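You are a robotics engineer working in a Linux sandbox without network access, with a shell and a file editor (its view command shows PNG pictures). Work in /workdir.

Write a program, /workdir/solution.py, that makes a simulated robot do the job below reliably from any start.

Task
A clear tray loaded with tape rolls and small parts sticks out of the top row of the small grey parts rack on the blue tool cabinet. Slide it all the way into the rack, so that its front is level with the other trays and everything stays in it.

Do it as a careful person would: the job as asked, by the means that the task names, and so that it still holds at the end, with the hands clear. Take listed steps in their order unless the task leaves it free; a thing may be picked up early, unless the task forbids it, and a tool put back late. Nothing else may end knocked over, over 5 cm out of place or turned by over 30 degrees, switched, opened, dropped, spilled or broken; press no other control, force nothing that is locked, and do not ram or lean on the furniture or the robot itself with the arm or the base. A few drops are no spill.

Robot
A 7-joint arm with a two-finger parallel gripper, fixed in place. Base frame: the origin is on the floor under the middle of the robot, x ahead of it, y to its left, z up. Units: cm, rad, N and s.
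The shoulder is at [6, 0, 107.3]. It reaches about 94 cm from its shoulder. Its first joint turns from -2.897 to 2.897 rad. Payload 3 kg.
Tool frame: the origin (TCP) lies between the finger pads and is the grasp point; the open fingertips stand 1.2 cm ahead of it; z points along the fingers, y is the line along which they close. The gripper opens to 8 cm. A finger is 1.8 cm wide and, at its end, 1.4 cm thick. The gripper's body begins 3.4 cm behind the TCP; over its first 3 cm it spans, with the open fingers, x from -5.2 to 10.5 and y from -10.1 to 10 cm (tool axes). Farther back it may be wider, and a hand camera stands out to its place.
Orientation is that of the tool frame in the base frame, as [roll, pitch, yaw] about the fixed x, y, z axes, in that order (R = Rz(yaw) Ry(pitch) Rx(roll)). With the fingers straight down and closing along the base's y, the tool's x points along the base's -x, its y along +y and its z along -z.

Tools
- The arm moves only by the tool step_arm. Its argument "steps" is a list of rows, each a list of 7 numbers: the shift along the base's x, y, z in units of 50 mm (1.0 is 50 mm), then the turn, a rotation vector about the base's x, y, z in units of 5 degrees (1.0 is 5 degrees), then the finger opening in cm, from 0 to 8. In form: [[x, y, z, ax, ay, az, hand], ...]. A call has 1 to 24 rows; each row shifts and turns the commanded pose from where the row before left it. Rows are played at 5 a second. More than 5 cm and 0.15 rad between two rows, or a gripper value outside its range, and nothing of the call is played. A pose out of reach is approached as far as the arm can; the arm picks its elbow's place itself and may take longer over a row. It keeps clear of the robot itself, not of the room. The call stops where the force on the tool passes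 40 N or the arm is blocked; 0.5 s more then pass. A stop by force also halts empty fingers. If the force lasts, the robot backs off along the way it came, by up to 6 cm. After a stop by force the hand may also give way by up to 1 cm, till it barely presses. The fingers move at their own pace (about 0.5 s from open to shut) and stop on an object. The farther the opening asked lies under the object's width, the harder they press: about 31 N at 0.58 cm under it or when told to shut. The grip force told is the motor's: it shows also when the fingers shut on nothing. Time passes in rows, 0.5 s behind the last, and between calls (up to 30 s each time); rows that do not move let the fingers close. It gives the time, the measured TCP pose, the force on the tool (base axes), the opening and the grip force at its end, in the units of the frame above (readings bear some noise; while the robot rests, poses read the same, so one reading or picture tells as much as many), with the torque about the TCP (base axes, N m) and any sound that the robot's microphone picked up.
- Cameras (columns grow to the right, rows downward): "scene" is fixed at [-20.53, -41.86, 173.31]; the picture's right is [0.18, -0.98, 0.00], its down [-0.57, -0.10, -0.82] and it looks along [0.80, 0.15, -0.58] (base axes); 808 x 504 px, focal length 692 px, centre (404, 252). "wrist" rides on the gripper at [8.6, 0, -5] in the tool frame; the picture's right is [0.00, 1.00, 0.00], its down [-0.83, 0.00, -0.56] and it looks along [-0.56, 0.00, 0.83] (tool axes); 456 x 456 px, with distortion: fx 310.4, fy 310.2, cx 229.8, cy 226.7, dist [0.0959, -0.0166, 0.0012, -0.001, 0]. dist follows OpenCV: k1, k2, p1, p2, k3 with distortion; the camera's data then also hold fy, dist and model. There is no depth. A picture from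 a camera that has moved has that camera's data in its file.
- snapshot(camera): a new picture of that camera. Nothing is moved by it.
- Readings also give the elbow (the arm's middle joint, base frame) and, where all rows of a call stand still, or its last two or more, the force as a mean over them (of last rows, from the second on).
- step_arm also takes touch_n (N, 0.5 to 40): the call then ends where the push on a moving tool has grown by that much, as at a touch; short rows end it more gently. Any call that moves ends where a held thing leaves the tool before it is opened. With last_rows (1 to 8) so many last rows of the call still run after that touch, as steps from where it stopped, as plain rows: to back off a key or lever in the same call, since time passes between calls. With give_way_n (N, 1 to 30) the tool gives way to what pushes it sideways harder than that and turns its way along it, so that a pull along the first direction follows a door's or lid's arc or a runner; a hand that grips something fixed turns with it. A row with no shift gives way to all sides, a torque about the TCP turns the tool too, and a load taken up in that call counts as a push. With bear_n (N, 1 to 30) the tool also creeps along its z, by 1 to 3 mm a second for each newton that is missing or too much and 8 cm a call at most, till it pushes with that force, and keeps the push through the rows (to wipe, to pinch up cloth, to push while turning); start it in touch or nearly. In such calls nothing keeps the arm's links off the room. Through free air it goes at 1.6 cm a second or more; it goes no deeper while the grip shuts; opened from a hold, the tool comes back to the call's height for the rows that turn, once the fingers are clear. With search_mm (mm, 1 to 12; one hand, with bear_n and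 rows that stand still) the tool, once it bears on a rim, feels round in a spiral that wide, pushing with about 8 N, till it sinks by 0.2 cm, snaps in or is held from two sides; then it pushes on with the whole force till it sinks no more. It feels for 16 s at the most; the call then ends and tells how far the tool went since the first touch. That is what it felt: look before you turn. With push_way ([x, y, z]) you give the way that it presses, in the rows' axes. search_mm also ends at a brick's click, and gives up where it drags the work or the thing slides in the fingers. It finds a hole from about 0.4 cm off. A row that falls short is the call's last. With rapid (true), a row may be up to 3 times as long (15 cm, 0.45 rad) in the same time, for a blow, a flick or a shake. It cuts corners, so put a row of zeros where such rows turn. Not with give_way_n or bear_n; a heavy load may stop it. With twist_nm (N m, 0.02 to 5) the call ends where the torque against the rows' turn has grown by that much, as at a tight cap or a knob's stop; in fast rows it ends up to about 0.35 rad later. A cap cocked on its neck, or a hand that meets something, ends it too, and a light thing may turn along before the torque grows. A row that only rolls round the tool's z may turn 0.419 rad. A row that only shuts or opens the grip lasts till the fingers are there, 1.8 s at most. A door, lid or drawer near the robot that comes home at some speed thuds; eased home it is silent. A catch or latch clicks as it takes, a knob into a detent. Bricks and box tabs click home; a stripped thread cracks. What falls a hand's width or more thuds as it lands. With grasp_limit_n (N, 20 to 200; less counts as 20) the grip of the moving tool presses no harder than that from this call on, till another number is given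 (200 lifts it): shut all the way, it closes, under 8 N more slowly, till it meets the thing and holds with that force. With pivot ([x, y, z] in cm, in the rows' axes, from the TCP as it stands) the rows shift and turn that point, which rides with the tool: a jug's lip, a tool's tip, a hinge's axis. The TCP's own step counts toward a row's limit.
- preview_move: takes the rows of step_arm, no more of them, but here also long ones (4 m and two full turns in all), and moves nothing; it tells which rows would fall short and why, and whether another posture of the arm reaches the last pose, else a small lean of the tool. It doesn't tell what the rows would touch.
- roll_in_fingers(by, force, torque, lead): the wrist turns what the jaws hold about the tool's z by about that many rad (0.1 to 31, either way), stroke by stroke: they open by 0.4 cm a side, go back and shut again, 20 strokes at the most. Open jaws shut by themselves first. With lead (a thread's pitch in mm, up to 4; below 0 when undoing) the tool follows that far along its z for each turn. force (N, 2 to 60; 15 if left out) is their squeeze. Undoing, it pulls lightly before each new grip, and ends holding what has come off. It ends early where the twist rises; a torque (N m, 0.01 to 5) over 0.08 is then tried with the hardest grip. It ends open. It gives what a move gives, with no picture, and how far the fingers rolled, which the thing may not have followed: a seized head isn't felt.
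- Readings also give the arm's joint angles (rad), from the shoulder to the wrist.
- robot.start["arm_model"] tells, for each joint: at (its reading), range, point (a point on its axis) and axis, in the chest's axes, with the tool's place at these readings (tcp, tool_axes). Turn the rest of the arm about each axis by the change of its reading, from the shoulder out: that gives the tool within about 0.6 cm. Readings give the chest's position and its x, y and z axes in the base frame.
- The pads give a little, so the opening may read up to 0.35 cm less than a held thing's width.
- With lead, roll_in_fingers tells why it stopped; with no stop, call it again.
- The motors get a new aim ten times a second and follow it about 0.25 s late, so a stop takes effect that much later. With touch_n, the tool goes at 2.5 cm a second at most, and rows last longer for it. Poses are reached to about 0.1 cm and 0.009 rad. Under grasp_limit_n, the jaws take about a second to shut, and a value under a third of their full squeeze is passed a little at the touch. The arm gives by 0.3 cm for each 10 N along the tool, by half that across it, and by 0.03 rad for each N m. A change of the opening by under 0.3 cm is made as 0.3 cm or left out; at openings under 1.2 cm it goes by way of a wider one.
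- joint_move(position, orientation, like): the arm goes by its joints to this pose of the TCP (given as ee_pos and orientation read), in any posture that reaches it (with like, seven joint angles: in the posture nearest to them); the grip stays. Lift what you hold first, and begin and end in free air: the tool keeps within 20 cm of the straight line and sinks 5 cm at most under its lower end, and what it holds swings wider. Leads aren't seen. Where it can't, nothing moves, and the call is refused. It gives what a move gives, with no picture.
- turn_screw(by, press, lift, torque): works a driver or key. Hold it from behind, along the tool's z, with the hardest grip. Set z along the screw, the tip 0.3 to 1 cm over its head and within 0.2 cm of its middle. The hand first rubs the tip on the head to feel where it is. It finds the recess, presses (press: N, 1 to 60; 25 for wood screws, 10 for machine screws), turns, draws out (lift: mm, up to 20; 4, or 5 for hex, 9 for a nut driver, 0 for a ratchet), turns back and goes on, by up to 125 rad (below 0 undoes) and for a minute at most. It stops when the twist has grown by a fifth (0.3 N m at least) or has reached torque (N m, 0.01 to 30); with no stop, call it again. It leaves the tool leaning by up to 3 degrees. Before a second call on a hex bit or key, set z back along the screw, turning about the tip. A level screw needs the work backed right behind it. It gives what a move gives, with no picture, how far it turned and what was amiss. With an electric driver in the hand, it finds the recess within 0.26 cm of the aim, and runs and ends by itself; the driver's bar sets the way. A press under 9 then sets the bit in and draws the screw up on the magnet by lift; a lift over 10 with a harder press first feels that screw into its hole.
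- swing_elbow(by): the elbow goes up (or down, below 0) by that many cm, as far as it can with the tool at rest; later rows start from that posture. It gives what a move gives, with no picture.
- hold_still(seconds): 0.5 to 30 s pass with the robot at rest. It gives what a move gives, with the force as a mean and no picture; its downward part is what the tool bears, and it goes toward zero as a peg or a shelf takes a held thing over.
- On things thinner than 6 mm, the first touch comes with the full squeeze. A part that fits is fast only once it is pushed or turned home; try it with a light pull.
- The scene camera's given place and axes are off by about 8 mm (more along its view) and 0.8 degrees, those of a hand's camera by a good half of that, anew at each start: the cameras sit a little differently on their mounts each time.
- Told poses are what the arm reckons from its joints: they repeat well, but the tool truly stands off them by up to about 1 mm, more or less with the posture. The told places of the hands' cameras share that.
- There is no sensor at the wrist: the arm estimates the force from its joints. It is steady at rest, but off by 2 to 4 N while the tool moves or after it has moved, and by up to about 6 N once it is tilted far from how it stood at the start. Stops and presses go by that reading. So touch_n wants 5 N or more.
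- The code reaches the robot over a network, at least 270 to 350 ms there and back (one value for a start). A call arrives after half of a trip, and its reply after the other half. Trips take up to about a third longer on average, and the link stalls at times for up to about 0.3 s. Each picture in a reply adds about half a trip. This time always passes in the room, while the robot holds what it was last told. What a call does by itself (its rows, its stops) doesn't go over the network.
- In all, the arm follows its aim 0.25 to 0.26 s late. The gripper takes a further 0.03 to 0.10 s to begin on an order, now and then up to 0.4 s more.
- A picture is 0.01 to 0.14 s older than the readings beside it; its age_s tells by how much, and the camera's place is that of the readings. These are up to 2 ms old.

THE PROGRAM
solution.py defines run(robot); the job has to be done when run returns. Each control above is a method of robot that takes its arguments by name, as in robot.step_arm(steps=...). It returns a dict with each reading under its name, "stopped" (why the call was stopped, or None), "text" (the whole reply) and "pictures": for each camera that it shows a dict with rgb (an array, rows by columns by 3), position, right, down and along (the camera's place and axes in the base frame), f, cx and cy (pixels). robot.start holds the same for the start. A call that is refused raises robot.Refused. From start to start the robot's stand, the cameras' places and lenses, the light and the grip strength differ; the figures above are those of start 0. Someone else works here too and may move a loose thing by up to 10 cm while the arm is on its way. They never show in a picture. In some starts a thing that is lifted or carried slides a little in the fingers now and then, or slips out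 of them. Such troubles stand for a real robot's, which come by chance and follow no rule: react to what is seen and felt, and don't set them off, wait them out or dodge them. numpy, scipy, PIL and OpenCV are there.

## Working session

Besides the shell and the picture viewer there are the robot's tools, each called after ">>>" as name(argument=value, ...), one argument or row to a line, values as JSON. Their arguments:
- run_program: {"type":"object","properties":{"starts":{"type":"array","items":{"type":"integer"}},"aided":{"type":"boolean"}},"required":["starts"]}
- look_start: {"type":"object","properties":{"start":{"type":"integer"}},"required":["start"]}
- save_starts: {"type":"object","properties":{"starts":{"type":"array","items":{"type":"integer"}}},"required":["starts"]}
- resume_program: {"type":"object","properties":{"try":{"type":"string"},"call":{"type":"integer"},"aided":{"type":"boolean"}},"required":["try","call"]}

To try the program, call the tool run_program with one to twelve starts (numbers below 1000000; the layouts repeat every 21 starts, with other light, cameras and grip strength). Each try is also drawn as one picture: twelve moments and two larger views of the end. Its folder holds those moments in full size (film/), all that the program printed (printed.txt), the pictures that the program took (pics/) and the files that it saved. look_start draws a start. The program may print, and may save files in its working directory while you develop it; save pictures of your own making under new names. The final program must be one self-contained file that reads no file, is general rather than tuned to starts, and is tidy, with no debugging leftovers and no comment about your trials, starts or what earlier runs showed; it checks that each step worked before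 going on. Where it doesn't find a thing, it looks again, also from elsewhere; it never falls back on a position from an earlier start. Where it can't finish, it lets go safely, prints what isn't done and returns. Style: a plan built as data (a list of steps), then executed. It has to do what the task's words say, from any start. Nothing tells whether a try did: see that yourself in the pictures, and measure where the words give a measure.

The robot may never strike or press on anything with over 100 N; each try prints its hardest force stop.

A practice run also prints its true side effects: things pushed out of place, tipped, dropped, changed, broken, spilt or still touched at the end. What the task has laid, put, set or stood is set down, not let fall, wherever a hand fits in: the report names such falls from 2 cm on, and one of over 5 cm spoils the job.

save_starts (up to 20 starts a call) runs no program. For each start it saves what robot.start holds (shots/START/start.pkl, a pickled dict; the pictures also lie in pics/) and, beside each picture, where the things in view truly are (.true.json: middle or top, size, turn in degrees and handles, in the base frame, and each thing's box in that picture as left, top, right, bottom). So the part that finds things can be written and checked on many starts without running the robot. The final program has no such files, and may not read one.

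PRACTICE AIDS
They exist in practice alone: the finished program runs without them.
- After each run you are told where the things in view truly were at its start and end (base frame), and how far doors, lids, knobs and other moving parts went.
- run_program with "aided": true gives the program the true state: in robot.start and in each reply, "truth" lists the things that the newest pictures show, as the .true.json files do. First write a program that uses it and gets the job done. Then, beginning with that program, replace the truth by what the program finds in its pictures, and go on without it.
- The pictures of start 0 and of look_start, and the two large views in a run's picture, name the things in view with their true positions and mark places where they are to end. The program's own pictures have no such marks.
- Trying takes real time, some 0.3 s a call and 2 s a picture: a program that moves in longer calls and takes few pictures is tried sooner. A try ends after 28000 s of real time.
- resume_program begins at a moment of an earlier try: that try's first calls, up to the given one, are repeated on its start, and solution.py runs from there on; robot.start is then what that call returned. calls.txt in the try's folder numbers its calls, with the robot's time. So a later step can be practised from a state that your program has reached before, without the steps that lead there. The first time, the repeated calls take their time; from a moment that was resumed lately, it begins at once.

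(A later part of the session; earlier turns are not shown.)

>>> run_program(
  starts=[21,22,506,25,500,503,28,501,42,49],
)

```text
start 21: the program ran to its end; ended at 43 s after 18 calls; force stops 0; side effects: none; picture: runs/009_start21/film.png
truly, at the start (base frame, cm): top right parts cabinet drawer middle [36.5, -46.3, 119.2], slid to 12.0 (shut 0.0, open 12.5); insulating tape middle [35.1, -42.2, 117.5], turned -135.0 degrees; strap button middle [39.4, -44.4, 117.2], turned -140.0 degrees; strap button middle [36.3, -46.1, 117.2], turned -124.0 degrees; string nut middle [59.4, -37.4, 116.8], turned -137.0 degrees; control knob middle [41.9, -46.7, 117.2], turned -135.0 degrees; top middle parts cabinet drawer middle [54.1, -45.6, 119.2], slid to 0.0 (shut 0.0, open 12.5); string nut middle [61.6, -34.8, 116.8], turned -125.0 degrees; top left parts cabinet drawer middle [63.2, -36.5, 119.2], slid to 0.0 (shut 0.0, open 12.5); insulating tape middle [31.1, -45.4, 117.6], turned -135.0 degrees; control knob middle [39.4, -49.2, 117.2], turned -135.0 degrees; strap button middle [34.0, -48.6, 117.2], turned -134.0 degrees; control knob middle [36.9, -51.7, 117.2], turned -135.0 degrees; string nut middle [67.0, -35.4, 116.8], turned -134.0 degrees; middle middle parts cabinet drawer middle [54.1, -45.6, 109.5], slid to 0.0 (shut 0.0, open 12.5); middle left parts cabinet drawer middle [63.2, -36.5, 109.5], slid to 0.0 (shut 0.0, open 12.5)
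truly, at the end (base frame, cm): top right parts cabinet drawer middle [45.0, -54.8, 119.2], slid to -0.0 (shut 0.0, open 12.5); insulating tape middle [39.4, -53.8, 117.6], turned -135.0 degrees; insulating tape middle [43.4, -50.6, 117.5], turned -135.0 degrees; strap button middle [44.6, -54.5, 117.2], turned -124.0 degrees; strap button middle [47.8, -52.8, 117.2], turned -140.0 degrees; top middle parts cabinet drawer middle [54.1, -45.6, 119.2], slid to 0.0 (shut 0.0, open 12.5); control knob middle [47.7, -57.5, 117.2], turned -135.0 degrees; control knob middle [50.2, -55.1, 117.2], turned -135.0 degrees; control knob middle [45.3, -60.0, 117.2], turned -135.0 degrees; middle right parts cabinet drawer middle [45.0, -54.8, 109.5], slid to 0.0 (shut 0.0, open 12.5); bridge saddle middle [41.3, -55.9, 107.1], turned -135.0 degrees; string nut middle [59.4, -37.4, 116.8], turned -137.0 degrees; middle middle parts cabinet drawer middle [54.1, -45.6, 109.5], slid to 0.0 (shut 0.0, open 12.5); bridge saddle middle [45.7, -55.5, 107.1], turned -146.0 degrees; polishing cloth middle [31.2, -37.1, 96.1], its own corners [[30.7, -22.7, 96.2], [17.1, -37.0, 96.1], [31.4, -50.8, 96.1], [45.0, -36.5, 96.2]], 100% lying open; bridge saddle middle [49.1, -54.1, 107.1], turned -137.0 degrees
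truly, parts that move: top right parts cabinet drawer slides from 0 (shut) to 125 (open) mm: 120 at the start, -0 to 120 on the way, -0 at the end; top middle parts cabinet drawer slides from 0 (shut) to 125 (open) mm: 0 at the start, 0 to 0 on the way, 0 at the end; top left parts cabinet drawer slides from 0 (shut) to 125 (open) mm: 0 at the start, 0 to 0 on the way, 0 at the end; middle middle parts cabinet drawer slides from 0 (shut) to 125 (open) mm: 0 at the start, 0 to 0 on the way, 0 at the end; middle left parts cabinet drawer slides from 0 (shut) to 125 (open) mm: 0 at the start, 0 to 0 on the way, 0 at the end; middle right parts cabinet drawer slides from 0 (shut) to 125 (open) mm: 0 at the start, 0 to 0 on the way, 0 at the end; bottom right parts cabinet drawer slides from 0 (shut) to 125 (open) mm: 0 at the start, 0 to 0 on the way, 0 at the end
FAULT near
Done: find the tray.
tray [ 30.2  -39.75 123.81] 12.02 looks 1
Done: measure the tray.
Done: line up the fingertips.
Done: push the tray home.
Done: draw the hand back.
tray [ 38.62 -48.09 123.82] 0.0 looks 1
Done: check that the tray is level.
Done: check that it is still loaded.
The tray is in, 0.00 cm from the plane of the other fronts.

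start 22: the program ran to its end; ended at 40 s after 18 calls; force stops 0; side effects: none; picture: runs/009_start22/film.png
truly, at the start (base frame, cm): top right parts cabinet drawer middle [11.9, 53.5, 119.2], slid to 12.0 (shut 0.0, open 12.5); insulating tape middle [10.1, 49.7, 117.5], turned 0.0 degrees; insulating tape middle [15.1, 49.1, 117.6], turned 0.0 degrees; strap button middle [11.9, 53.2, 117.2], turned 11.0 degrees; strap button middle [8.5, 54.3, 117.2], turned -5.0 degrees; strap button middle [15.3, 53.5, 117.2], turned 1.0 degrees; control knob middle [8.4, 57.7, 117.2], turned 0.0 degrees; control knob middle [11.9, 57.7, 117.2], turned 0.0 degrees; control knob middle [15.4, 57.7, 117.2], turned 0.0 degrees; top middle parts cabinet drawer middle [-1.0, 65.5, 119.2], slid to 0.0 (shut 0.0, open 12.5); top left parts cabinet drawer middle [-13.9, 65.5, 119.2], slid to 0.0 (shut 0.0, open 12.5); middle right parts cabinet drawer middle [11.9, 65.5, 109.5], slid to 0.0 (shut 0.0, open 12.5); middle middle parts cabinet drawer middle [-1.0, 65.5, 109.5], slid to 0.0 (shut 0.0, open 12.5); bridge saddle middle [15.3, 63.7, 107.1], turned 0.0 degrees; polishing cloth middle [9.2, 43.3, 96.1], its own corners [[-0.6, 32.8, 96.2], [19.1, 33.2, 96.1], [18.7, 53.1, 96.1], [-1.0, 52.6, 96.2]], 100% lying open; string pack middle [-12.2, 38.5, 98.0], turned 9.0 degrees
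truly, at the end (base frame, cm): top right parts cabinet drawer middle [11.9, 65.5, 119.2], slid to 0.01 (shut 0.0, open 12.5); insulating tape middle [15.1, 61.1, 117.6], turned 0.0 degrees; insulating tape middle [10.1, 61.7, 117.5], turned 0.0 degrees; top middle parts cabinet drawer middle [-1.0, 65.5, 119.2], slid to 0.0 (shut 0.0, open 12.5); control knob middle [11.9, 69.6, 117.2], turned 0.0 degrees; control knob middle [8.4, 69.6, 117.2], turned 0.0 degrees; control knob middle [15.4, 69.6, 117.2], turned 0.0 degrees; middle right parts cabinet drawer middle [11.9, 65.5, 109.5], slid to 0.0 (shut 0.0, open 12.5); bridge saddle middle [15.3, 63.7, 107.1], turned 0.0 degrees; bridge saddle middle [11.9, 66.6, 107.1], turned -11.0 degrees; middle middle parts cabinet drawer middle [-1.0, 65.5, 109.5], slid to 0.0 (shut 0.0, open 12.5); polishing cloth middle [9.2, 43.3, 96.1], its own corners [[-0.6, 32.8, 96.2], [19.1, 33.2, 96.1], [18.7, 53.1, 96.1], [-1.0, 52.6, 96.2]], 100% lying open; top left parts cabinet drawer middle [-13.9, 65.5, 119.2], slid to 0.0 (shut 0.0, open 12.5); bottom right parts cabinet drawer middle [11.9, 65.5, 99.8], slid to 0.0 (shut 0.0, open 12.5); fret wire middle [8.5, 62.6, 97.3], turned 13.0 degrees; fret wire middle [15.3, 62.8, 97.3], turned -8.0 degrees
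truly, parts that move: top right parts cabinet drawer slides from 0 (shut) to 125 (open) mm: 120 at the start, -0 to 120 on the way, 0.1 at the end; top middle parts cabinet drawer slides from 0 (shut) to 125 (open) mm: 0 at the start, 0 to 0 on the way, 0 at the end; top left parts cabinet drawer slides from 0 (shut) to 125 (open) mm: 0 at the start, 0 to 0 on the way, 0 at the end; middle right parts cabinet drawer slides from 0 (shut) to 125 (open) mm: 0 at the start, 0 to 0 on the way, 0 at the end; middle middle parts cabinet drawer slides from 0 (shut) to 125 (open) mm: 0 at the start, 0 to 0 on the way, 0 at the end; kitchen scale tare button slides from 0 (shut) to 2 (open) mm: -0 at the start, -0 to -0 on the way, -0 at the end; bottom right parts cabinet drawer slides from 0 (shut) to 125 (open) mm: 0 at the start, 0 to 0 on the way, 0 at the end
FAULT far
Done: find the tray.
tray [ 12.13  47.71 122.49] 12.02 looks 1
Done: measure the tray.
Done: line up the fingertips.
Done: push the tray home.
Done: draw the hand back.
tray [ 12.18  59.69 122.43] 0.05 looks 1
Done: check that the tray is level.
Done: check that it is still loaded.
The tray is in, 0.05 cm from the plane of the other fronts.

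start 506: the program ran to its end; ended at 47 s after 19 calls; force stops 0; side effects: none; picture: runs/009_start506/film.png
truly, at the start (base frame, cm): top right parts cabinet drawer middle [49.8, 47.1, 119.2], slid to 12.0 (shut 0.0, open 12.5); insulating tape middle [48.9, 41.7, 117.6], turned -45.0 degrees
truly, at the end (base frame, cm): top right parts cabinet drawer middle [58.3, 55.6, 119.2], slid to -0.0 (shut 0.0, open 12.5); insulating tape middle [57.3, 50.1, 117.6], turned -45.0 degrees; insulating tape middle [54.1, 54.1, 117.5], turned -45.0 degrees; strap button middle [58.0, 55.3, 117.2], turned -34.0 degrees; top middle parts cabinet drawer middle [49.1, 64.7, 119.2], slid to 0.0 (shut 0.0, open 12.5); control knob middle [61.1, 58.4, 117.2], turned -45.0 degrees; control knob middle [58.6, 60.9, 117.2], turned -45.0 degrees; control knob middle [63.6, 55.9, 117.2], turned -45.0 degrees; middle right parts cabinet drawer middle [58.3, 55.6, 109.5], slid to 0.0 (shut 0.0, open 12.5); bridge saddle middle [59.4, 51.9, 107.1], turned -45.0 degrees; string nut middle [40.9, 70.0, 116.8], turned -47.0 degrees; middle middle parts cabinet drawer middle [49.1, 64.7, 109.5], slid to 0.0 (shut 0.0, open 12.5); bridge saddle middle [59.0, 56.3, 107.1], turned -56.0 degrees; polishing cloth middle [40.6, 41.8, 96.1], its own corners [[26.3, 41.3, 96.2], [40.5, 27.7, 96.1], [54.3, 42.0, 96.1], [40.0, 55.6, 96.2]], 100% lying open; bridge saddle middle [57.6, 59.8, 107.1], turned -47.0 degrees; top left parts cabinet drawer middle [40.0, 73.9, 119.2], slid to 0.0 (shut 0.0, open 12.5)
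truly, parts that move: top right parts cabinet drawer slides from 0 (shut) to 125 (open) mm: 120 at the start, -0 to 120 on the way, -0 at the end; top middle parts cabinet drawer slides from 0 (shut) to 125 (open) mm: 0 at the start, 0 to 0 on the way, 0 at the end; middle right parts cabinet drawer slides from 0 (shut) to 125 (open) mm: 0 at the start, 0 to 0 on the way, 0 at the end; middle middle parts cabinet drawer slides from 0 (shut) to 125 (open) mm: 0 at the start, 0 to 0 on the way, 0 at the end; kitchen scale tare button slides from 0 (shut) to 2 (open) mm: -0 at the start, -0 to -0 on the way, -0 at the end; top left parts cabinet drawer slides from 0 (shut) to 125 (open) mm: 0 at the start, 0 to 0 on the way, 0 at the end; bottom right parts cabinet drawer slides from 0 (shut) to 125 (open) mm: 0 at the start, 0 to 0 on the way, 0 at the end
FAULT near
Done: find the tray.
tray [ 42.9   40.49 124.37] 12.01 looks 1
Done: measure the tray.
Done: line up the fingertips.
Done: push the tray home.
Done: draw the hand back.
tray [ 51.34  49.09 124.35] -0.01 looks 1
Done: check that the tray is level.
Done: check that it is still loaded.
The tray is in, 0.01 cm from the plane of the other fronts.

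start 25: the program ran to its end; ended at 92 s after 42 calls; force stops 0; side effects: none; picture: runs/009_start25/film.png
truly, at the start (base frame, cm): top right parts cabinet drawer middle [11.9, 53.5, 119.2], slid to 12.0 (shut 0.0, open 12.5); insulating tape middle [15.1, 49.1, 117.6], turned 0.0 degrees; strap button middle [15.3, 53.5, 117.2], turned 1.0 degrees; insulating tape middle [10.1, 49.7, 117.5], turned 0.0 degrees; kitchen scale tare button middle [37.5, 37.4, 97.9], slid to -0.0 (shut 0.0, open 0.2)
truly, at the end (base frame, cm): top right parts cabinet drawer middle [11.9, 65.5, 119.2], slid to -0.0 (shut 0.0, open 12.5); insulating tape middle [15.1, 61.1, 117.6], turned 0.0 degrees; insulating tape middle [10.1, 61.6, 117.5], turned 0.0 degrees; top middle parts cabinet drawer middle [-1.0, 65.5, 119.2], slid to 0.0 (shut 0.0, open 12.5); control knob middle [11.9, 69.6, 117.2], turned 0.0 degrees; control knob middle [8.4, 69.6, 117.2], turned 0.0 degrees; control knob middle [15.4, 69.6, 117.2], turned 0.0 degrees; middle right parts cabinet drawer middle [11.9, 65.5, 109.5], slid to 0.0 (shut 0.0, open 12.5); bridge saddle middle [15.3, 63.7, 107.1], turned 0.0 degrees; middle middle parts cabinet drawer middle [-1.0, 65.5, 109.5], slid to 0.0 (shut 0.0, open 12.5); bridge saddle middle [11.9, 66.6, 107.1], turned -11.0 degrees; polishing cloth middle [9.2, 43.3, 96.1], its own corners [[-0.6, 32.8, 96.2], [19.1, 33.2, 96.1], [18.7, 53.1, 96.1], [-1.0, 52.6, 96.2]], 100% lying open; bottom right parts cabinet drawer middle [11.9, 65.5, 99.8], slid to 0.0 (shut 0.0, open 12.5); fret wire middle [8.5, 62.6, 97.3], turned 13.0 degrees; fret wire middle [15.3, 62.8, 97.3], turned -8.0 degrees; kitchen scale middle [32.0, 46.0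, 96.9], turned 0.0 degrees
truly, parts that move: top right parts cabinet drawer slides from 0 (shut) to 125 (open) mm: 120 at the start, -0 to 120 on the way, -0 at the end; kitchen scale tare button slides from 0 (shut) to 2 (open) mm: -0 at the start, -0 to -0 on the way, -0 at the end; top middle parts cabinet drawer slides from 0 (shut) to 125 (open) mm: 0 at the start, 0 to 0 on the way, 0 at the end; middle right parts cabinet drawer slides from 0 (shut) to 125 (open) mm: 0 at the start, 0 to 0 on the way, 0 at the end; middle middle parts cabinet drawer slides from 0 (shut) to 125 (open) mm: 0 at the start, 0 to 0 on the way, 0 at the end; top left parts cabinet drawer slides from 0 (shut) to 125 (open) mm: 0 at the start, 0 to 0 on the way, 0 at the end; bottom right parts cabinet drawer slides from 0 (shut) to 125 (open) mm: 0 at the start, 0 to 0 on the way, 0 at the end
FAULT nohint
Done: find the tray.
tray [ 11.93  45.45 123.55] 12.05 looks 5
Done: measure the tray.
Done: line up the fingertips.
Done: push the tray home.
Done: draw the hand back.
tray [ 11.96  57.34 123.57] 0.02 looks 5
Done: check that the tray is level.
Done: check that it is still loaded.
The tray is in, 0.02 cm from the plane of the other fronts.

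start 500: the program ran to its end; ended at 43 s after 18 calls; force stops 0; side effects: none; picture: runs/009_start500/film.png
truly, at the start (base frame, cm): top right parts cabinet drawer middle [32.9, -49.8, 119.2], slid to 12.0 (shut 0.0, open 12.5); insulating tape middle [31.5, -45.8, 117.5], turned -135.0 degrees; strap button middle [35.9, -48.0, 117.2], turned -140.0 degrees; insulating tape middle [27.6, -49.0, 117.6], turned -135.0 degrees; strap button middle [32.7, -49.6, 117.2], turned -124.0 degrees; control knob middle [38.3, -50.3, 117.2], turned -135.0 degrees; strap button middle [30.5, -52.2, 117.2], turned -134.0 degrees; control knob middle [35.9, -52.7, 117.2], turned -135.0 degrees; top middle parts cabinet drawer middle [50.6, -49.1, 119.2], slid to 0.0 (shut 0.0, open 12.5); string nut middle [55.8, -40.9, 116.8], turned -137.0 degrees; control knob middle [33.4, -55.2, 117.2], turned -135.0 degrees; top left parts cabinet drawer middle [59.7, -40.0, 119.2], slid to 0.0 (shut 0.0, open 12.5); string nut middle [58.1, -38.4, 116.8], turned -125.0 degrees; string nut middle [63.5, -39.0, 116.8], turned -134.0 degrees; middle middle parts cabinet drawer middle [50.6, -49.1, 109.5], slid to 0.0 (shut 0.0, open 12.5); middle left parts cabinet drawer middle [59.7, -40.0, 109.5], slid to 0.0 (shut 0.0, open 12.5)
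truly, at the end (base frame, cm): top right parts cabinet drawer middle [41.4, -58.3, 119.2], slid to -0.0 (shut 0.0, open 12.5); insulating tape middle [36.0, -57.4, 117.6], turned -135.0 degrees; insulating tape middle [40.0, -54.2, 117.5], turned -135.0 degrees; strap button middle [44.4, -56.4, 117.2], turned -140.0 degrees; top middle parts cabinet drawer middle [50.6, -49.1, 119.2], slid to 0.0 (shut 0.0, open 12.5); control knob middle [44.3, -61.1, 117.2], turned -135.0 degrees; control knob middle [46.8, -58.7, 117.2], turned -135.0 degrees; control knob middle [41.8, -63.6, 117.2], turned -135.0 degrees; middle right parts cabinet drawer middle [41.4, -58.3, 109.5], slid to 0.0 (shut 0.0, open 12.5); bridge saddle middle [37.8, -59.4, 107.1], turned -135.0 degrees; bridge saddle middle [42.2, -59.0, 107.1], turned -146.0 degrees; middle middle parts cabinet drawer middle [50.6, -49.1, 109.5], slid to 0.0 (shut 0.0, open 12.5); polishing cloth middle [27.6, -40.6, 96.1], its own corners [[27.2, -26.3, 96.2], [13.6, -40.5, 96.1], [27.9, -54.3, 96.1], [41.5, -40.0, 96.2]], 100% lying open; top left parts cabinet drawer middle [59.7, -40.0, 119.2], slid to 0.0 (shut 0.0, open 12.5); bottom right parts cabinet drawer middle [41.4, -58.3, 99.8], slid to 0.0 (shut 0.0, open 12.5); fret wire middle [41.7, -53.8, 97.3], turned -122.0 degrees
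truly, parts that move: top right parts cabinet drawer slides from 0 (shut) to 125 (open) mm: 120 at the start, -0 to 120 on the way, -0 at the end; top middle parts cabinet drawer slides from 0 (shut) to 125 (open) mm: 0 at the start, 0 to 0 on the way, 0 at the end; top left parts cabinet drawer slides from 0 (shut) to 125 (open) mm: 0 at the start, 0 to 0 on the way, 0 at the end; middle middle parts cabinet drawer slides from 0 (shut) to 125 (open) mm: 0 at the start, 0 to 0 on the way, 0 at the end; middle left parts cabinet drawer slides from 0 (shut) to 125 (open) mm: 0 at the start, 0 to 0 on the way, 0 at the end; middle right parts cabinet drawer slides from 0 (shut) to 125 (open) mm: 0 at the start, 0 to 0 on the way, 0 at the end; bottom right parts cabinet drawer slides from 0 (shut) to 125 (open) mm: 0 at the start, 0 to 0 on the way, 0 at the end
FAULT nohint
Done: find the tray.
tray [ 27.79 -44.97 123.12] 12.04 looks 1
Done: measure the tray.
Done: line up the fingertips.
Done: push the tray home.
Done: draw the hand back.
tray [ 36.25 -53.35 123.14] 0.03 looks 1
Done: check that the tray is level.
Done: check that it is still loaded.
The tray is in, 0.03 cm from the plane of the other fronts.

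start 503: the program ran to its end; ended at 64 s after 30 calls; force stops 0; side effects: none; picture: runs/009_start503/film.png
truly, at the start (base frame, cm): top right parts cabinet drawer middle [49.8, 47.1, 119.2], slid to 12.0 (shut 0.0, open 12.5); insulating tape middle [48.9, 41.7, 117.6], turned -45.0 degrees; insulating tape middle [45.7, 45.7, 117.5], turned -45.0 degrees; strap button middle [52.2, 44.7, 117.2], turned -44.0 degrees; strap button middle [49.6, 46.9, 117.2], turned -34.0 degrees; strap button middle [48.0, 50.1, 117.2], turned -50.0 degrees; control knob middle [55.2, 47.6, 117.2], turned -45.0 degrees; control knob middle [52.7, 50.0, 117.2], turned -45.0 degrees; control knob middle [50.2, 52.5, 117.2], turned -45.0 degrees; kitchen scale tare button middle [56.5, 17.6, 97.9], slid to -0.0 (shut 0.0, open 0.2)
truly, at the end (base frame, cm): top right parts cabinet drawer middle [58.3, 55.6, 119.2], slid to -0.0 (shut 0.0, open 12.5); insulating tape middle [57.3, 50.1, 117.6], turned -45.0 degrees; insulating tape middle [54.1, 54.1, 117.5], turned -45.0 degrees; strap button middle [60.6, 53.1, 117.2], turned -44.0 degrees; strap button middle [56.4, 58.5, 117.2], turned -50.0 degrees; top middle parts cabinet drawer middle [49.1, 64.7, 119.2], slid to 0.0 (shut 0.0, open 12.5); control knob middle [61.1, 58.4, 117.2], turned -45.0 degrees; control knob middle [58.6, 60.9, 117.2], turned -45.0 degrees; control knob middle [63.6, 55.9, 117.2], turned -45.0 degrees; middle right parts cabinet drawer middle [58.3, 55.6, 109.5], slid to 0.0 (shut 0.0, open 12.5); bridge saddle middle [59.4, 51.9, 107.1], turned -45.0 degrees; string nut middle [40.9, 70.0, 116.8], turned -47.0 degrees; middle middle parts cabinet drawer middle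 [49.1, 64.7, 109.5], slid to 0.0 (shut 0.0, open 12.5); bridge saddle middle [59.0, 56.3, 107.1], turned -56.0 degrees; polishing cloth middle [40.6, 41.8, 96.1], its own corners [[26.3, 41.3, 96.2], [40.5, 27.7, 96.1], [54.3, 42.0, 96.1], [40.0, 55.6, 96.2]], 100% lying open; top left parts cabinet drawer middle [40.0, 73.9, 119.2], slid to 0.0 (shut 0.0, open 12.5)
truly, parts that move: top right parts cabinet drawer slides from 0 (shut) to 125 (open) mm: 120 at the start, -0 to 120 on the way, -0 at the end; kitchen scale tare button slides from 0 (shut) to 2 (open) mm: -0 at the start, -0 to -0 on the way, -0 at the end; top middle parts cabinet drawer slides from 0 (shut) to 125 (open) mm: 0 at the start, 0 to 0 on the way, 0 at the end; top left parts cabinet drawer slides from 0 (shut) to 125 (open) mm: 0 at the start, 0 to 0 on the way, 0 at the end; middle middle parts cabinet drawer slides from 0 (shut) to 125 (open) mm: 0 at the start, 0 to 0 on the way, 0 at the end; middle right parts cabinet drawer slides from 0 (shut) to 125 (open) mm: 0 at the start, 0 to 0 on the way, 0 at the end; bottom right parts cabinet drawer slides from 0 (shut) to 125 (open) mm: 0 at the start, 0 to 0 on the way, 0 at the end
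FAULT nohint
Done: find the tray.
tray [ 43.66  41.15 124.01] 12.05 looks 3
Done: measure the tray.
Done: line up the fingertips.
Done: push the tray home.
Done: draw the hand back.
tray [ 52.06  49.59 124.02] 0.06 looks 3
Done: check that the tray is level.
Done: check that it is still loaded.
The tray is in, 0.06 cm from the plane of the other fronts.

start 28: the program ran to its end; ended at 57 s after 24 calls; force stops 0; side effects: none; picture: runs/009_start28/film.png
truly, at the start (base frame, cm): top right parts cabinet drawer middle [11.9, 53.5, 119.2], slid to 12.0 (shut 0.0, open 12.5); insulating tape middle [10.1, 49.7, 117.5], turned 0.0 degrees; insulating tape middle [15.1, 49.1, 117.6], turned 0.0 degrees; strap button middle [11.9, 53.2, 117.2], turned 11.0 degrees; strap button middle [8.5, 54.3, 117.2], turned -5.0 degrees; strap button middle [15.3, 53.5, 117.2], turned 1.0 degrees; control knob middle [8.4, 57.7, 117.2], turned 0.0 degrees; control knob middle [11.9, 57.7, 117.2], turned 0.0 degrees; control knob middle [15.4, 57.7, 117.2], turned 0.0 degrees; top middle parts cabinet drawer middle [-1.0, 65.5, 119.2], slid to 0.0 (shut 0.0, open 12.5)
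truly, at the end (base frame, cm): top right parts cabinet drawer middle [11.9, 65.5, 119.2], slid to -0.0 (shut 0.0, open 12.5); insulating tape middle [15.1, 61.1, 117.6], turned 0.0 degrees; insulating tape middle [10.1, 61.7, 117.5], turned 0.0 degrees; top middle parts cabinet drawer middle [-1.0, 65.5, 119.2], slid to 0.0 (shut 0.0, open 12.5); control knob middle [11.9, 69.7, 117.2], turned 0.0 degrees; control knob middle [8.4, 69.7, 117.2], turned 0.0 degrees; control knob middle [15.4, 69.7, 117.2], turned 0.0 degrees; middle right parts cabinet drawer middle [11.9, 65.5, 109.5], slid to 0.0 (shut 0.0, open 12.5); bridge saddle middle [15.3, 63.7, 107.1], turned 0.0 degrees; string nut middle [-10.5, 63.4, 116.8], turned -2.0 degrees; middle middle parts cabinet drawer middle [-1.0, 65.5, 109.5], slid to 0.0 (shut 0.0, open 12.5); bridge saddle middle [11.9, 66.6, 107.1], turned -11.0 degrees; polishing cloth middle [9.2, 43.3, 96.1], its own corners [[-0.6, 32.8, 96.2], [19.1, 33.2, 96.1], [18.7, 53.1, 96.1], [-1.0, 52.6, 96.2]], 100% lying open; top left parts cabinet drawer middle [-13.9, 65.5, 119.2], slid to 0.0 (shut 0.0, open 12.5); bottom right parts cabinet drawer middle [11.9, 65.5, 99.8], slid to 0.0 (shut 0.0, open 12.5); fret wire middle [8.5, 62.6, 97.3], turned 13.0 degrees
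truly, parts that move: top right parts cabinet drawer slides from 0 (shut) to 125 (open) mm: 120 at the start, -0 to 120 on the way, -0 at the end; top middle parts cabinet drawer slides from 0 (shut) to 125 (open) mm: 0 at the start, 0 to 0 on the way, 0 at the end; kitchen scale tare button slides from 0 (shut) to 2 (open) mm: -0 at the start, -0 to -0 on the way, -0 at the end; middle right parts cabinet drawer slides from 0 (shut) to 125 (open) mm: 0 at the start, 0 to 0 on the way, 0 at the end; middle middle parts cabinet drawer slides from 0 (shut) to 125 (open) mm: 0 at the start, 0 to 0 on the way, 0 at the end; bottom right parts cabinet drawer slides from 0 (shut) to 125 (open) mm: 0 at the start, 0 to 0 on the way, 0 at the end; top left parts cabinet drawer slides from 0 (shut) to 125 (open) mm: 0 at the start, 0 to 0 on the way, 0 at the end
FAULT wrong
Done: find the tray.
tray [ 11.82  46.   123.7 ] 12.0 looks 2
Done: measure the tray.
Done: line up the fingertips.
Done: push the tray home.
Done: draw the hand back.
tray [ 11.68  57.89 123.63] -0.0 looks 2
Done: check that the tray is level.
Done: check that it is still loaded.
The tray is in, 0.00 cm from the plane of the other fronts.

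start 501: the program ran to its end; ended at 62 s after 25 calls; force stops 0; side effects: none; picture: runs/009_start501/film.png
truly, at the start (base frame, cm): top right parts cabinet drawer middle [32.9, -49.8, 119.2], slid to 12.0 (shut 0.0, open 12.5); insulating tape middle [27.6, -49.0, 117.6], turned -135.0 degrees; strap button middle [30.5, -52.2, 117.2], turned -134.0 degrees; insulating tape middle [31.5, -45.8, 117.5], turned -135.0 degrees; kitchen scale tare button middle [3.5, -56.5, 97.9], slid to -0.0 (shut 0.0, open 0.2); strap button middle [32.7, -49.6, 117.2], turned -124.0 degrees; control knob middle [33.4, -55.2, 117.2], turned -135.0 degrees; strap button middle [35.9, -48.0, 117.2], turned -140.0 degrees; kitchen scale middle [13.4, -58.7, 96.9], turned -135.0 degrees; control knob middle [35.9, -52.7, 117.2], turned -135.0 degrees
truly, at the end (base frame, cm): top right parts cabinet drawer middle [41.4, -58.3, 119.2], slid to -0.0 (shut 0.0, open 12.5); insulating tape middle [36.1, -57.4, 117.6], turned -135.0 degrees; insulating tape middle [40.0, -54.2, 117.5], turned -135.0 degrees; top middle parts cabinet drawer middle [50.6, -49.1, 119.2], slid to 0.0 (shut 0.0, open 12.5); control knob middle [44.4, -61.2, 117.2], turned -135.0 degrees; control knob middle [46.8, -58.7, 117.2], turned -135.0 degrees; control knob middle [41.9, -63.7, 117.2], turned -135.0 degrees; middle right parts cabinet drawer middle [41.4, -58.3, 109.5], slid to 0.0 (shut 0.0, open 12.5); bridge saddle middle [37.8, -59.4, 107.1], turned -135.0 degrees; middle middle parts cabinet drawer middle [50.6, -49.1, 109.5], slid to 0.0 (shut 0.0, open 12.5); bridge saddle middle [42.2, -59.0, 107.1], turned -146.0 degrees; polishing cloth middle [27.6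, -40.6, 96.1], its own corners [[27.2, -26.3, 96.2], [13.6, -40.5, 96.1], [27.9, -54.3, 96.1], [41.5, -40.0, 96.2]], 100% lying open; bridge saddle middle [45.6, -57.7, 107.1], turned -137.0 degrees; bottom right parts cabinet drawer middle [41.4, -58.3, 99.8], slid to 0.0 (shut 0.0, open 12.5); fret wire middle [41.7, -53.8, 97.3], turned -122.0 degrees; fret wire middle [37.1, -58.8, 97.3], turned -143.0 degrees
truly, parts that move: top right parts cabinet drawer slides from 0 (shut) to 125 (open) mm: 120 at the start, -0 to 120 on the way, -0 at the end; kitchen scale tare button slides from 0 (shut) to 2 (open) mm: -0 at the start, -0 to -0 on the way, -0 at the end; top middle parts cabinet drawer slides from 0 (shut) to 125 (open) mm: 0 at the start, 0 to 0 on the way, 0 at the end; top left parts cabinet drawer slides from 0 (shut) to 125 (open) mm: 0 at the start, 0 to 0 on the way, 0 at the end; middle middle parts cabinet drawer slides from 0 (shut) to 125 (open) mm: 0 at the start, 0 to 0 on the way, 0 at the end; middle left parts cabinet drawer slides from 0 (shut) to 125 (open) mm: 0 at the start, 0 to 0 on the way, 0 at the end; middle right parts cabinet drawer slides from 0 (shut) to 125 (open) mm: 0 at the start, 0 to 0 on the way, 0 at the end; bottom right parts cabinet drawer slides from 0 (shut) to 125 (open) mm: 0 at the start, 0 to 0 on the way, 0 at the end
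FAULT wrong
Done: find the tray.
tray [ 27.55 -43.74 123.28] 12.06 looks 2
Done: measure the tray.
Done: line up the fingertips.
Done: push the tray home.
Done: draw the hand back.
tray [ 36.08 -52.06 123.18] -0.02 looks 2
Done: check that the tray is level.
Done: check that it is still loaded.
The tray is in, 0.02 cm from the plane of the other fronts.

start 42: the program ran to its end; ended at 56 s after 24 calls; force stops 0; side effects: none; picture: runs/009_start42/film.png
truly, at the start (base frame, cm): top right parts cabinet drawer middle [36.5, -46.3, 119.2], slid to 12.0 (shut 0.0, open 12.5); insulating tape middle [35.1, -42.2, 117.5], turned -135.0 degrees; strap button middle [39.5, -44.4, 117.2], turned -140.0 degrees; insulating tape middle [31.1, -45.4, 117.6], turned -135.0 degrees; strap button middle [36.3, -46.1, 117.2], turned -124.0 degrees; control knob middle [41.9, -46.7, 117.2], turned -135.0 degrees; strap button middle [34.0, -48.6, 117.2], turned -134.0 degrees; control knob middle [39.4, -49.2, 117.2], turned -135.0 degrees; top middle parts cabinet drawer middle [54.1, -45.6, 119.2], slid to 0.0 (shut 0.0, open 12.5); string nut middle [59.4, -37.4, 116.8], turned -137.0 degrees; control knob middle [36.9, -51.7, 117.2], turned -135.0 degrees; string nut middle [61.6, -34.8, 116.8], turned -125.0 degrees; top left parts cabinet drawer middle [63.3, -36.5, 119.2], slid to 0.0 (shut 0.0, open 12.5); string nut middle [67.0, -35.4, 116.8], turned -134.0 degrees
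truly, at the end (base frame, cm): top right parts cabinet drawer middle [45.0, -54.7, 119.2], slid to -0.0 (shut 0.0, open 12.5); insulating tape middle [39.5, -53.8, 117.6], turned -135.0 degrees; insulating tape middle [43.5, -50.6, 117.5], turned -135.0 degrees; top middle parts cabinet drawer middle [54.1, -45.6, 119.2], slid to 0.0 (shut 0.0, open 12.5); control knob middle [47.8, -57.6, 117.2], turned -135.0 degrees; control knob middle [50.3, -55.1, 117.2], turned -135.0 degrees; control knob middle [45.3, -60.0, 117.2], turned -135.0 degrees; middle right parts cabinet drawer middle [45.0, -54.7, 109.5], slid to 0.0 (shut 0.0, open 12.5); bridge saddle middle [41.3, -55.9, 107.1], turned -135.0 degrees; bridge saddle middle [45.7, -55.5, 107.1], turned -146.0 degrees; middle middle parts cabinet drawer middle [54.1, -45.6, 109.5], slid to 0.0 (shut 0.0, open 12.5); polishing cloth middle [31.2, -37.1, 96.1], its own corners [[30.7, -22.7, 96.2], [17.1, -37.0, 96.1], [31.4, -50.8, 96.1], [45.0, -36.5, 96.2]], 100% lying open; top left parts cabinet drawer middle [63.3, -36.5, 119.2], slid to 0.0 (shut 0.0, open 12.5); bottom right parts cabinet drawer middle [45.0, -54.7, 99.8], slid to 0.0 (shut 0.0, open 12.5); fret wire middle [45.3, -50.3, 97.3], turned -122.0 degrees; fret wire middle [40.7, -55.2, 97.3], turned -143.0 degrees
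truly, parts that move: top right parts cabinet drawer slides from 0 (shut) to 125 (open) mm: 120 at the start, -0 to 120 on the way, -0 at the end; top middle parts cabinet drawer slides from 0 (shut) to 125 (open) mm: 0 at the start, 0 to 0 on the way, 0 at the end; top left parts cabinet drawer slides from 0 (shut) to 125 (open) mm: 0 at the start, 0 to 0 on the way, 0 at the end; middle right parts cabinet drawer slides from 0 (shut) to 125 (open) mm: 0 at the start, 0 to 0 on the way, 0 at the end; middle middle parts cabinet drawer slides from 0 (shut) to 125 (open) mm: 0 at the start, 0 to 0 on the way, 0 at the end; bottom right parts cabinet drawer slides from 0 (shut) to 125 (open) mm: 0 at the start, 0 to 0 on the way, 0 at the end
FAULT stop
Done: find the tray.
tray [ 30.76 -41.18 123.06] 12.08 looks 1
Done: measure the tray.
Done: line up the fingertips.
Failed to push the tray home: the push met resistance before the tray was in.
tray [ 34.   -44.46 123.04] 7.39 looks 1
Done: measure the tray.
Done: line up the fingertips.
Done: push the tray home.
Done: draw the hand back.
tray [ 39.18 -49.68 123.09] 0.01 looks 1
Done: check that the tray is level.
Done: check that it is still loaded.
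The tray is in, 0.01 cm from the plane of the other fronts.

start 49: the program ran to its end; ended at 44 s after 18 calls; force stops 0; side effects: none; picture: runs/009_start49/film.png
truly, at the start (base frame, cm): top right parts cabinet drawer middle [11.9, 53.5, 119.2], slid to 12.0 (shut 0.0, open 12.5); insulating tape middle [15.1, 49.1, 117.6], turned 0.0 degrees; insulating tape middle [10.1, 49.7, 117.5], turned 0.0 degrees; strap button middle [15.3, 53.5, 117.2], turned 1.0 degrees; strap button middle [11.9, 53.2, 117.2], turned 11.0 degrees; strap button middle [8.5, 54.3, 117.2], turned -5.0 degrees; control knob middle [15.4, 57.7, 117.2], turned 0.0 degrees; control knob middle [11.9, 57.7, 117.2], turned 0.0 degrees; control knob middle [8.4, 57.7, 117.2], turned 0.0 degrees
truly, at the end (base frame, cm): top right parts cabinet drawer middle [11.9, 65.5, 119.2], slid to -0.0 (shut 0.0, open 12.5); insulating tape middle [15.1, 61.1, 117.6], turned 0.0 degrees; insulating tape middle [10.1, 61.7, 117.5], turned 0.0 degrees; top middle parts cabinet drawer middle [-1.0, 65.5, 119.2], slid to 0.0 (shut 0.0, open 12.5); control knob middle [11.9, 69.6, 117.2], turned 0.0 degrees; control knob middle [8.4, 69.6, 117.2], turned 0.0 degrees; control knob middle [15.4, 69.6, 117.2], turned 0.0 degrees; middle right parts cabinet drawer middle [11.9, 65.5, 109.5], slid to 0.0 (shut 0.0, open 12.5); bridge saddle middle [15.3, 63.7, 107.1], turned 0.0 degrees; bridge saddle middle [11.9, 66.6, 107.1], turned -11.0 degrees; middle middle parts cabinet drawer middle [-1.0, 65.5, 109.5], slid to 0.0 (shut 0.0, open 12.5); polishing cloth middle [9.2, 43.3, 96.1], its own corners [[-0.6, 32.8, 96.2], [19.1, 33.2, 96.1], [18.7, 53.1, 96.1],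 [-1.0, 52.6, 96.2]], 100% lying open; bottom right parts cabinet drawer middle [11.9, 65.5, 99.8], slid to 0.0 (shut 0.0, open 12.5); fret wire middle [8.5, 62.6, 97.3], turned 13.0 degrees; fret wire middle [15.3, 62.8, 97.3], turned -8.0 degrees; bottom middle parts cabinet drawer middle [-1.0, 65.5, 99.8], slid to 0.0 (shut 0.0, open 12.5)
truly, parts that move: top right parts cabinet drawer slides from 0 (shut) to 125 (open) mm: 120 at the start, -0 to 120 on the way, -0 at the end; middle right parts cabinet drawer slides from 0 (shut) to 125 (open) mm: 0 at the start, 0 to 0 on the way, 0 at the end; kitchen scale tare button slides from 0 (shut) to 2 (open) mm: -0 at the start, -0 to -0 on the way, -0 at the end; top middle parts cabinet drawer slides from 0 (shut) to 125 (open) mm: 0 at the start, 0 to 0 on the way, 0 at the end; middle middle parts cabinet drawer slides from 0 (shut) to 125 (open) mm: 0 at the start, 0 to 0 on the way, 0 at the end; top left parts cabinet drawer slides from 0 (shut) to 125 (open) mm: 0 at the start, 0 to 0 on the way, 0 at the end; bottom right parts cabinet drawer slides from 0 (shut) to 125 (open) mm: 0 at the start, 0 to 0 on the way, 0 at the end; bottom middle parts cabinet drawer slides from 0 (shut) to 125 (open) mm: 0 at the start, 0 to 0 on the way, 0 at the end
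FAULT far
Done: find the tray.
tray [ 12.24  48.26 122.87] 11.96 looks 1
Done: measure the tray.
Done: line up the fingertips.
Done: push the tray home.
Done: draw the hand back.
tray [ 12.05  60.32 122.85] -0.01 looks 1
Done: check that the tray is level.
Done: check that it is still loaded.
The tray is in, 0.01 cm from the plane of the other fronts.
```

```bash
cd /workdir && cp dev/good.py solution.py && diff dev/good_v2.py solution.py; python3 -m pyflakes solution.py 2>&1 | head; grep -nE "FAULT|open\(|pickle|truth|_run" solution.py
```

```text
21a22,23
> MOUNT_SHIFT = 3.0                   # the most that the camera may be off along its view
> MOUNT_TWIST = 0.045                 # and about it
48,50c50,51
< STANDOFF = 3.5
< SLIDE_ROW = 0.45
< LAST_STRETCH = 1.7                  # crept, before and past the expected stop
---
> STANDOFF = MOUNT_SHIFT + 1.5
> SLIDE_ROW, CREEP_ROW = 0.45, 0.2
252,255c253,259
<     def likeness(depths, heading, lift=0.0):
<         there = second.project(on_planes(first, rays, middle_ray, depths, heading)) + [0, lift]
<         seen = cv2.remap(other, there.astype(np.float32), None, cv2.INTER_LINEAR)
<         return (seen * sample).mean(axis=1) / (seen.std(axis=1) + 0.5)
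---
>     def likeness(depths, heading, twists):
>         there = second.project(on_planes(first, rays, middle_ray, depths, heading))
>         u, v = there[..., 0], there[..., 1]
>         # A camera that sits twisted on its mount sees things rise as they shift sideways.
>         seen = np.array([cv2.remap(other, np.float32(u), np.float32(v + twist * (u - patch[:, 0])),
>                                    cv2.INTER_LINEAR) for twist in np.atleast_1d(twists)])
>         return (seen * sample).mean(axis=2) / (seen.std(axis=2) + 0.5)
259,263c263,268
<     scores = np.array([likeness(depths, heading) for heading in headings])
<     h, d = np.unravel_index(scores.argmax(), scores.shape)
<     guess = np.array([depths[d], headings[h], 0.0])
<     simplex = np.vstack([guess, guess + np.diag([0.2, 0.08, 0.4])])
<     best = minimize(lambda p: -likeness(*p)[0], guess, method="Nelder-Mead",
---
>     twists = np.array([-0.4, 0.0, 0.4]) * MOUNT_TWIST
>     scores = np.array([likeness(depths, heading, twists) for heading in headings])
>     h, t, d = np.unravel_index(scores.argmax(), scores.shape)
>     guess = np.array([depths[d], headings[h], twists[t]])
>     simplex = np.vstack([guess, guess + np.diag([0.2, 0.08, 0.005])])
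>     best = minimize(lambda p: -likeness(*p).item(), guess, method="Nelder-Mead",
265c270
<     depth, heading, lift = best.x
---
>     depth, heading, twist = best.x
269c274
<     if (-best.fun > 0.8 and abs(lift) < 2.5
---
>     if (-best.fun > 0.8 and abs(twist) < MOUNT_TWIST
458c463,464
<             aside = left_of(level(heading)) * BASELINE / 2
---
>             ahead = level(heading)
>             aside = left_of(ahead) * BASELINE / 2
461c467
<                 pair = self.arm.look_from([place - aside, place + aside], level(heading), SEARCH_TILT)
---
>                 pair = self.arm.look_from([place - aside, place + aside], ahead, SEARCH_TILT)
501c507
<         """Slide the tray in, creeping over the last stretch until its stop is felt."""
---
>         """Slide the tray in, creeping wherever its stop may be, until that is felt."""
506,508c512,513
<         felt = (self.arm.slide(self.tcp_for(tray.out - LAST_STRETCH), SLIDE_ROW, touch_n=force)
<                 or self.arm.slide(self.tcp_for(tray.out + LAST_STRETCH),
<                                   2 * LAST_STRETCH / (MAX_ROWS - 2), touch_n=force))
---
>         felt = (self.arm.slide(self.tcp_for(tray.out - MOUNT_SHIFT), SLIDE_ROW, touch_n=force)
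>                 or self.arm.slide(self.tcp_for(tray.out + MOUNT_SHIFT), CREEP_ROW, touch_n=force))
513c518
<         if self.tray.out > LAST_STRETCH:
---
>         if self.tray.out > MOUNT_SHIFT:
518c523
<             clear = self.arm.position - (STANDOFF + 1) * self.tray.inward
---
>             clear = self.arm.position - STANDOFF * self.tray.inward
python3.13: No module named pyflakes
```

>>> run_program(
  starts=[21012,21013,21014,21015,21016,21017,21018,21019,21020,42000,42001,42002],
)

```text
start 21012: the program ran to its end; ended at 42 s after 18 calls; force stops 0; side effects: none; picture: runs/010_start21012/film.png
truly, at the start (base frame, cm): top right parts cabinet drawer middle [36.5, -46.3, 119.2], slid to 12.0 (shut 0.0, open 12.5); insulating tape middle [35.1, -42.2, 117.5], turned -135.0 degrees; insulating tape middle [31.1, -45.4, 117.6], turned -135.0 degrees; strap button middle [39.4, -44.4, 117.2], turned -140.0 degrees; strap button middle [36.3, -46.1, 117.2], turned -124.0 degrees; control knob middle [41.9, -46.7, 117.2], turned -135.0 degrees; strap button middle [34.0, -48.6, 117.2], turned -134.0 degrees; control knob middle [39.4, -49.2, 117.2], turned -135.0 degrees; control knob middle [36.9, -51.7, 117.2], turned -135.0 degrees; top middle parts cabinet drawer middle [54.1, -45.6, 119.2], slid to 0.0 (shut 0.0, open 12.5); string nut middle [61.6, -34.8, 116.8], turned -125.0 degrees; string pack middle [42.9, -18.6, 98.0], turned -126.0 degrees; top left parts cabinet drawer middle [63.2, -36.5, 119.2], slid to 0.0 (shut 0.0, open 12.5); string pack middle [43.2, -18.3, 97.2], turned -133.0 degrees; string pack middle [43.5, -18.0, 96.4], turned -140.0 degrees; middle middle parts cabinet drawer middle [54.1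, -45.6, 109.5], slid to 0.0 (shut 0.0, open 12.5)
truly, at the end (base frame, cm): top right parts cabinet drawer middle [45.0, -54.8, 119.2], slid to -0.0 (shut 0.0, open 12.5); insulating tape middle [39.6, -53.9, 117.6], turned -135.0 degrees; insulating tape middle [43.6, -50.7, 117.5], turned -135.0 degrees; top middle parts cabinet drawer middle [54.1, -45.6, 119.2], slid to 0.0 (shut 0.0, open 12.5); control knob middle [47.9, -57.7, 117.2], turned -135.0 degrees; control knob middle [50.4, -55.2, 117.2], turned -135.0 degrees; control knob middle [45.4, -60.2, 117.2], turned -135.0 degrees; middle right parts cabinet drawer middle [45.0, -54.8, 109.5], slid to 0.0 (shut 0.0, open 12.5); bridge saddle middle [41.3, -55.9, 107.1], turned -135.0 degrees; middle middle parts cabinet drawer middle [54.1, -45.6, 109.5], slid to 0.0 (shut 0.0, open 12.5); bridge saddle middle [45.7, -55.5, 107.1], turned -146.0 degrees; polishing cloth middle [31.2, -37.1, 96.1], its own corners [[30.7, -22.7, 96.2], [17.1, -37.0, 96.1], [31.4, -50.8, 96.1], [45.0, -36.5, 96.2]], 100% lying open; top left parts cabinet drawer middle [63.2, -36.5, 119.2], slid to 0.0 (shut 0.0, open 12.5); bottom right parts cabinet drawer middle [45.0, -54.8, 99.8], slid to 0.0 (shut 0.0, open 12.5); fret wire middle [45.3, -50.3, 97.3], turned -122.0 degrees; fret wire middle [40.6, -55.3, 97.3], turned -143.0 degrees
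truly, parts that move: top right parts cabinet drawer slides from 0 (shut) to 125 (open) mm: 120 at the start, -0 to 120 on the way, -0 at the end; top middle parts cabinet drawer slides from 0 (shut) to 125 (open) mm: 0 at the start, 0 to 0 on the way, 0 at the end; top left parts cabinet drawer slides from 0 (shut) to 125 (open) mm: 0 at the start, 0 to 0 on the way, 0 at the end; middle middle parts cabinet drawer slides from 0 (shut) to 125 (open) mm: 0 at the start, 0 to 0 on the way, 0 at the end; middle right parts cabinet drawer slides from 0 (shut) to 125 (open) mm: 0 at the start, 0 to 0 on the way, 0 at the end; bottom right parts cabinet drawer slides from 0 (shut) to 125 (open) mm: 0 at the start, 0 to 0 on the way, 0 at the end
Done: find the tray.
Done: measure the tray.
Done: line up the fingertips.
Done: push the tray home.
Done: draw the hand back.
Done: check that the tray is level.
Done: check that it is still loaded.
The tray is in, 0.00 cm from the plane of the other fronts.

start 21013: the program ran to its end; ended at 43 s after 36 calls; force stops 0; side effects: none; picture: runs/010_start21013/film.png
truly, at the start (base frame, cm): top right parts cabinet drawer middle [11.9, 53.5, 119.2], slid to 12.0 (shut 0.0, open 12.5); string nut middle [-13.9, 63.2, 116.8], turned 10.0 degrees; top left parts cabinet drawer middle [-13.9, 65.5, 119.2], slid to 0.0 (shut 0.0, open 12.5); string nut middle [-10.5, 63.4, 116.8], turned -2.0 degrees; top middle parts cabinet drawer middle [-1.0, 65.5, 119.2], slid to 0.0 (shut 0.0, open 12.5); middle left parts cabinet drawer middle [-13.9, 65.5, 109.5], slid to 0.0 (shut 0.0, open 12.5); strap button middle [8.5, 54.3, 117.2], turned -5.0 degrees; insulating tape middle [10.1, 49.7, 117.5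], turned 0.0 degrees; control knob middle [8.4, 57.7, 117.2], turned 0.0 degrees; strap button middle [11.9, 53.2, 117.2], turned 11.0 degrees; string pack middle [-12.2, 38.5, 98.0], turned 9.0 degrees; middle middle parts cabinet drawer middle [-1.0, 65.5, 109.5], slid to 0.0 (shut 0.0, open 12.5); string pack middle [-12.6, 38.5, 97.2], turned 2.0 degrees; control knob middle [11.9, 57.7, 117.2], turned 0.0 degrees; string pack middle [-13.0, 38.5, 96.4], turned -5.0 degrees; insulating tape middle [15.1, 49.1, 117.6], turned 0.0 degrees
truly, at the end (base frame, cm): top right parts cabinet drawer middle [11.9, 53.7, 119.2], slid to 11.76 (shut 0.0, open 12.5); string nut middle [-13.9, 63.2, 116.8], turned 10.0 degrees; string nut middle [-10.5, 63.4, 116.8], turned -2.0 degrees; top left parts cabinet drawer middle [-13.9, 65.5, 119.2], slid to 0.0 (shut 0.0, open 12.5); top middle parts cabinet drawer middle [-1.0, 65.5, 119.2], slid to 0.0 (shut 0.0, open 12.5); strap button middle [8.5, 54.5, 117.2], turned -5.0 degrees; insulating tape middle [10.1, 49.9, 117.5], turned 0.0 degrees; control knob middle [8.4, 57.9, 117.2], turned 0.0 degrees; middle left parts cabinet drawer middle [-13.9, 65.5, 109.5], slid to 0.0 (shut 0.0, open 12.5); strap button middle [11.9, 53.4, 117.2], turned 11.0 degrees; control knob middle [11.9, 57.9, 117.2], turned 0.0 degrees; middle middle parts cabinet drawer middle [-1.0, 65.5, 109.5], slid to 0.0 (shut 0.0, open 12.5); insulating tape middle [15.1, 49.3, 117.6], turned 0.0 degrees; strap button middle [15.3, 53.7, 117.2], turned 1.0 degrees; control knob middle [15.4, 57.9, 117.2], turned 0.0 degrees; string pack middle [-12.2, 38.5, 98.0], turned 9.0 degrees
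truly, parts that move: top right parts cabinet drawer slides from 0 (shut) to 125 (open) mm: 120 at the start, 117.6 to 120 on the way, 117.6 at the end; top left parts cabinet drawer slides from 0 (shut) to 125 (open) mm: 0 at the start, 0 to 0 on the way, 0 at the end; top middle parts cabinet drawer slides from 0 (shut) to 125 (open) mm: 0 at the start, 0 to 0 on the way, 0 at the end; middle left parts cabinet drawer slides from 0 (shut) to 125 (open) mm: 0 at the start, 0 to 0 on the way, 0 at the end; middle middle parts cabinet drawer slides from 0 (shut) to 125 (open) mm: 0 at the start, 0 to 0 on the way, 0 at the end
Failed to find the tray: no tray was seen.
Not done: find the tray; measure the tray; line up the fingertips; push the tray home; draw the hand back; check that the tray is level; check that it is still loaded.

start 21014: the program ran to its end; ended at 42 s after 18 calls; force stops 0; side effects: none; picture: runs/010_start21014/film.png
truly, at the start (base frame, cm): top right parts cabinet drawer middle [32.9, -49.8, 119.2], slid to 12.0 (shut 0.0, open 12.5); insulating tape middle [27.6, -49.0, 117.6], turned -135.0 degrees; insulating tape middle [31.5, -45.8, 117.5], turned -135.0 degrees; strap button middle [30.5, -52.2, 117.2], turned -134.0 degrees; strap button middle [32.7, -49.6, 117.2], turned -124.0 degrees; strap button middle [35.9, -48.0, 117.2], turned -140.0 degrees; control knob middle [33.4, -55.2, 117.2], turned -135.0 degrees; control knob middle [35.9, -52.7, 117.2], turned -135.0 degrees; control knob middle [38.3, -50.3, 117.2], turned -135.0 degrees; polishing cloth middle [27.6, -40.6, 96.1], its own corners [[27.2, -26.3, 96.2], [13.6, -40.5, 96.1], [27.9, -54.3, 96.1], [41.5, -40.0, 96.2]], 100%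 lying open; top middle parts cabinet drawer middle [50.6, -49.1, 119.2], slid to 0.0 (shut 0.0, open 12.5); kitchen scale tare button middle [3.5, -56.5, 97.9], slid to -0.0 (shut 0.0, open 0.2); kitchen scale middle [13.4, -58.7, 96.9], turned -135.0 degrees; middle right parts cabinet drawer middle [41.4, -58.3, 109.5], slid to 0.0 (shut 0.0, open 12.5)
truly, at the end (base frame, cm): top right parts cabinet drawer middle [41.4, -58.3, 119.2], slid to -0.0 (shut 0.0, open 12.5); insulating tape middle [36.0, -57.4, 117.6], turned -135.0 degrees; insulating tape middle [39.9, -54.2, 117.5], turned -135.0 degrees; strap button middle [44.3, -56.4, 117.2], turned -140.0 degrees; top middle parts cabinet drawer middle [50.6, -49.1, 119.2], slid to 0.0 (shut 0.0, open 12.5); control knob middle [44.3, -61.1, 117.2], turned -135.0 degrees; control knob middle [46.7, -58.7, 117.2], turned -135.0 degrees; control knob middle [41.8, -63.6, 117.2], turned -135.0 degrees; middle right parts cabinet drawer middle [41.4, -58.3, 109.5], slid to 0.0 (shut 0.0, open 12.5); bridge saddle middle [37.7, -59.4, 107.1], turned -135.0 degrees; middle middle parts cabinet drawer middle [50.6, -49.1, 109.5], slid to 0.0 (shut 0.0, open 12.5); bridge saddle middle [42.2, -59.1, 107.1], turned -146.0 degrees; bridge saddle middle [45.6, -57.7, 107.1], turned -137.0 degrees; polishing cloth middle [27.6, -40.6, 96.1], its own corners [[27.2, -26.3, 96.2], [13.6, -40.5, 96.1], [27.9, -54.3, 96.1], [41.5, -40.0, 96.2]], 100% lying open; top left parts cabinet drawer middle [59.7, -40.0, 119.2], slid to 0.0 (shut 0.0, open 12.5); bottom right parts cabinet drawer middle [41.4, -58.3, 99.8], slid to 0.0 (shut 0.0, open 12.5)
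truly, parts that move: top right parts cabinet drawer slides from 0 (shut) to 125 (open) mm: 120 at the start, -0 to 120 on the way, -0 at the end; top middle parts cabinet drawer slides from 0 (shut) to 125 (open) mm: 0 at the start, 0 to 0 on the way, 0 at the end; kitchen scale tare button slides from 0 (shut) to 2 (open) mm: -0 at the start, -0 to -0 on the way, -0 at the end; middle right parts cabinet drawer slides from 0 (shut) to 125 (open) mm: 0 at the start, 0 to 0 on the way, 0 at the end; top left parts cabinet drawer slides from 0 (shut) to 125 (open) mm: 0 at the start, 0 to 0 on the way, 0 at the end; middle middle parts cabinet drawer slides from 0 (shut) to 125 (open) mm: 0 at the start, 0 to 0 on the way, 0 at the end; bottom right parts cabinet drawer slides from 0 (shut) to 125 (open) mm: 0 at the start, 0 to 0 on the way, 0 at the end
Done: find the tray.
Done: measure the tray.
Done: line up the fingertips.
Done: push the tray home.
Done: draw the hand back.
Done: check that the tray is level.
Done: check that it is still loaded.
The tray is in, 0.01 cm from the plane of the other fronts.

start 21015: the program ran to its end; ended at 43 s after 36 calls; force stops 0; side effects: none; picture: runs/010_start21015/film.png
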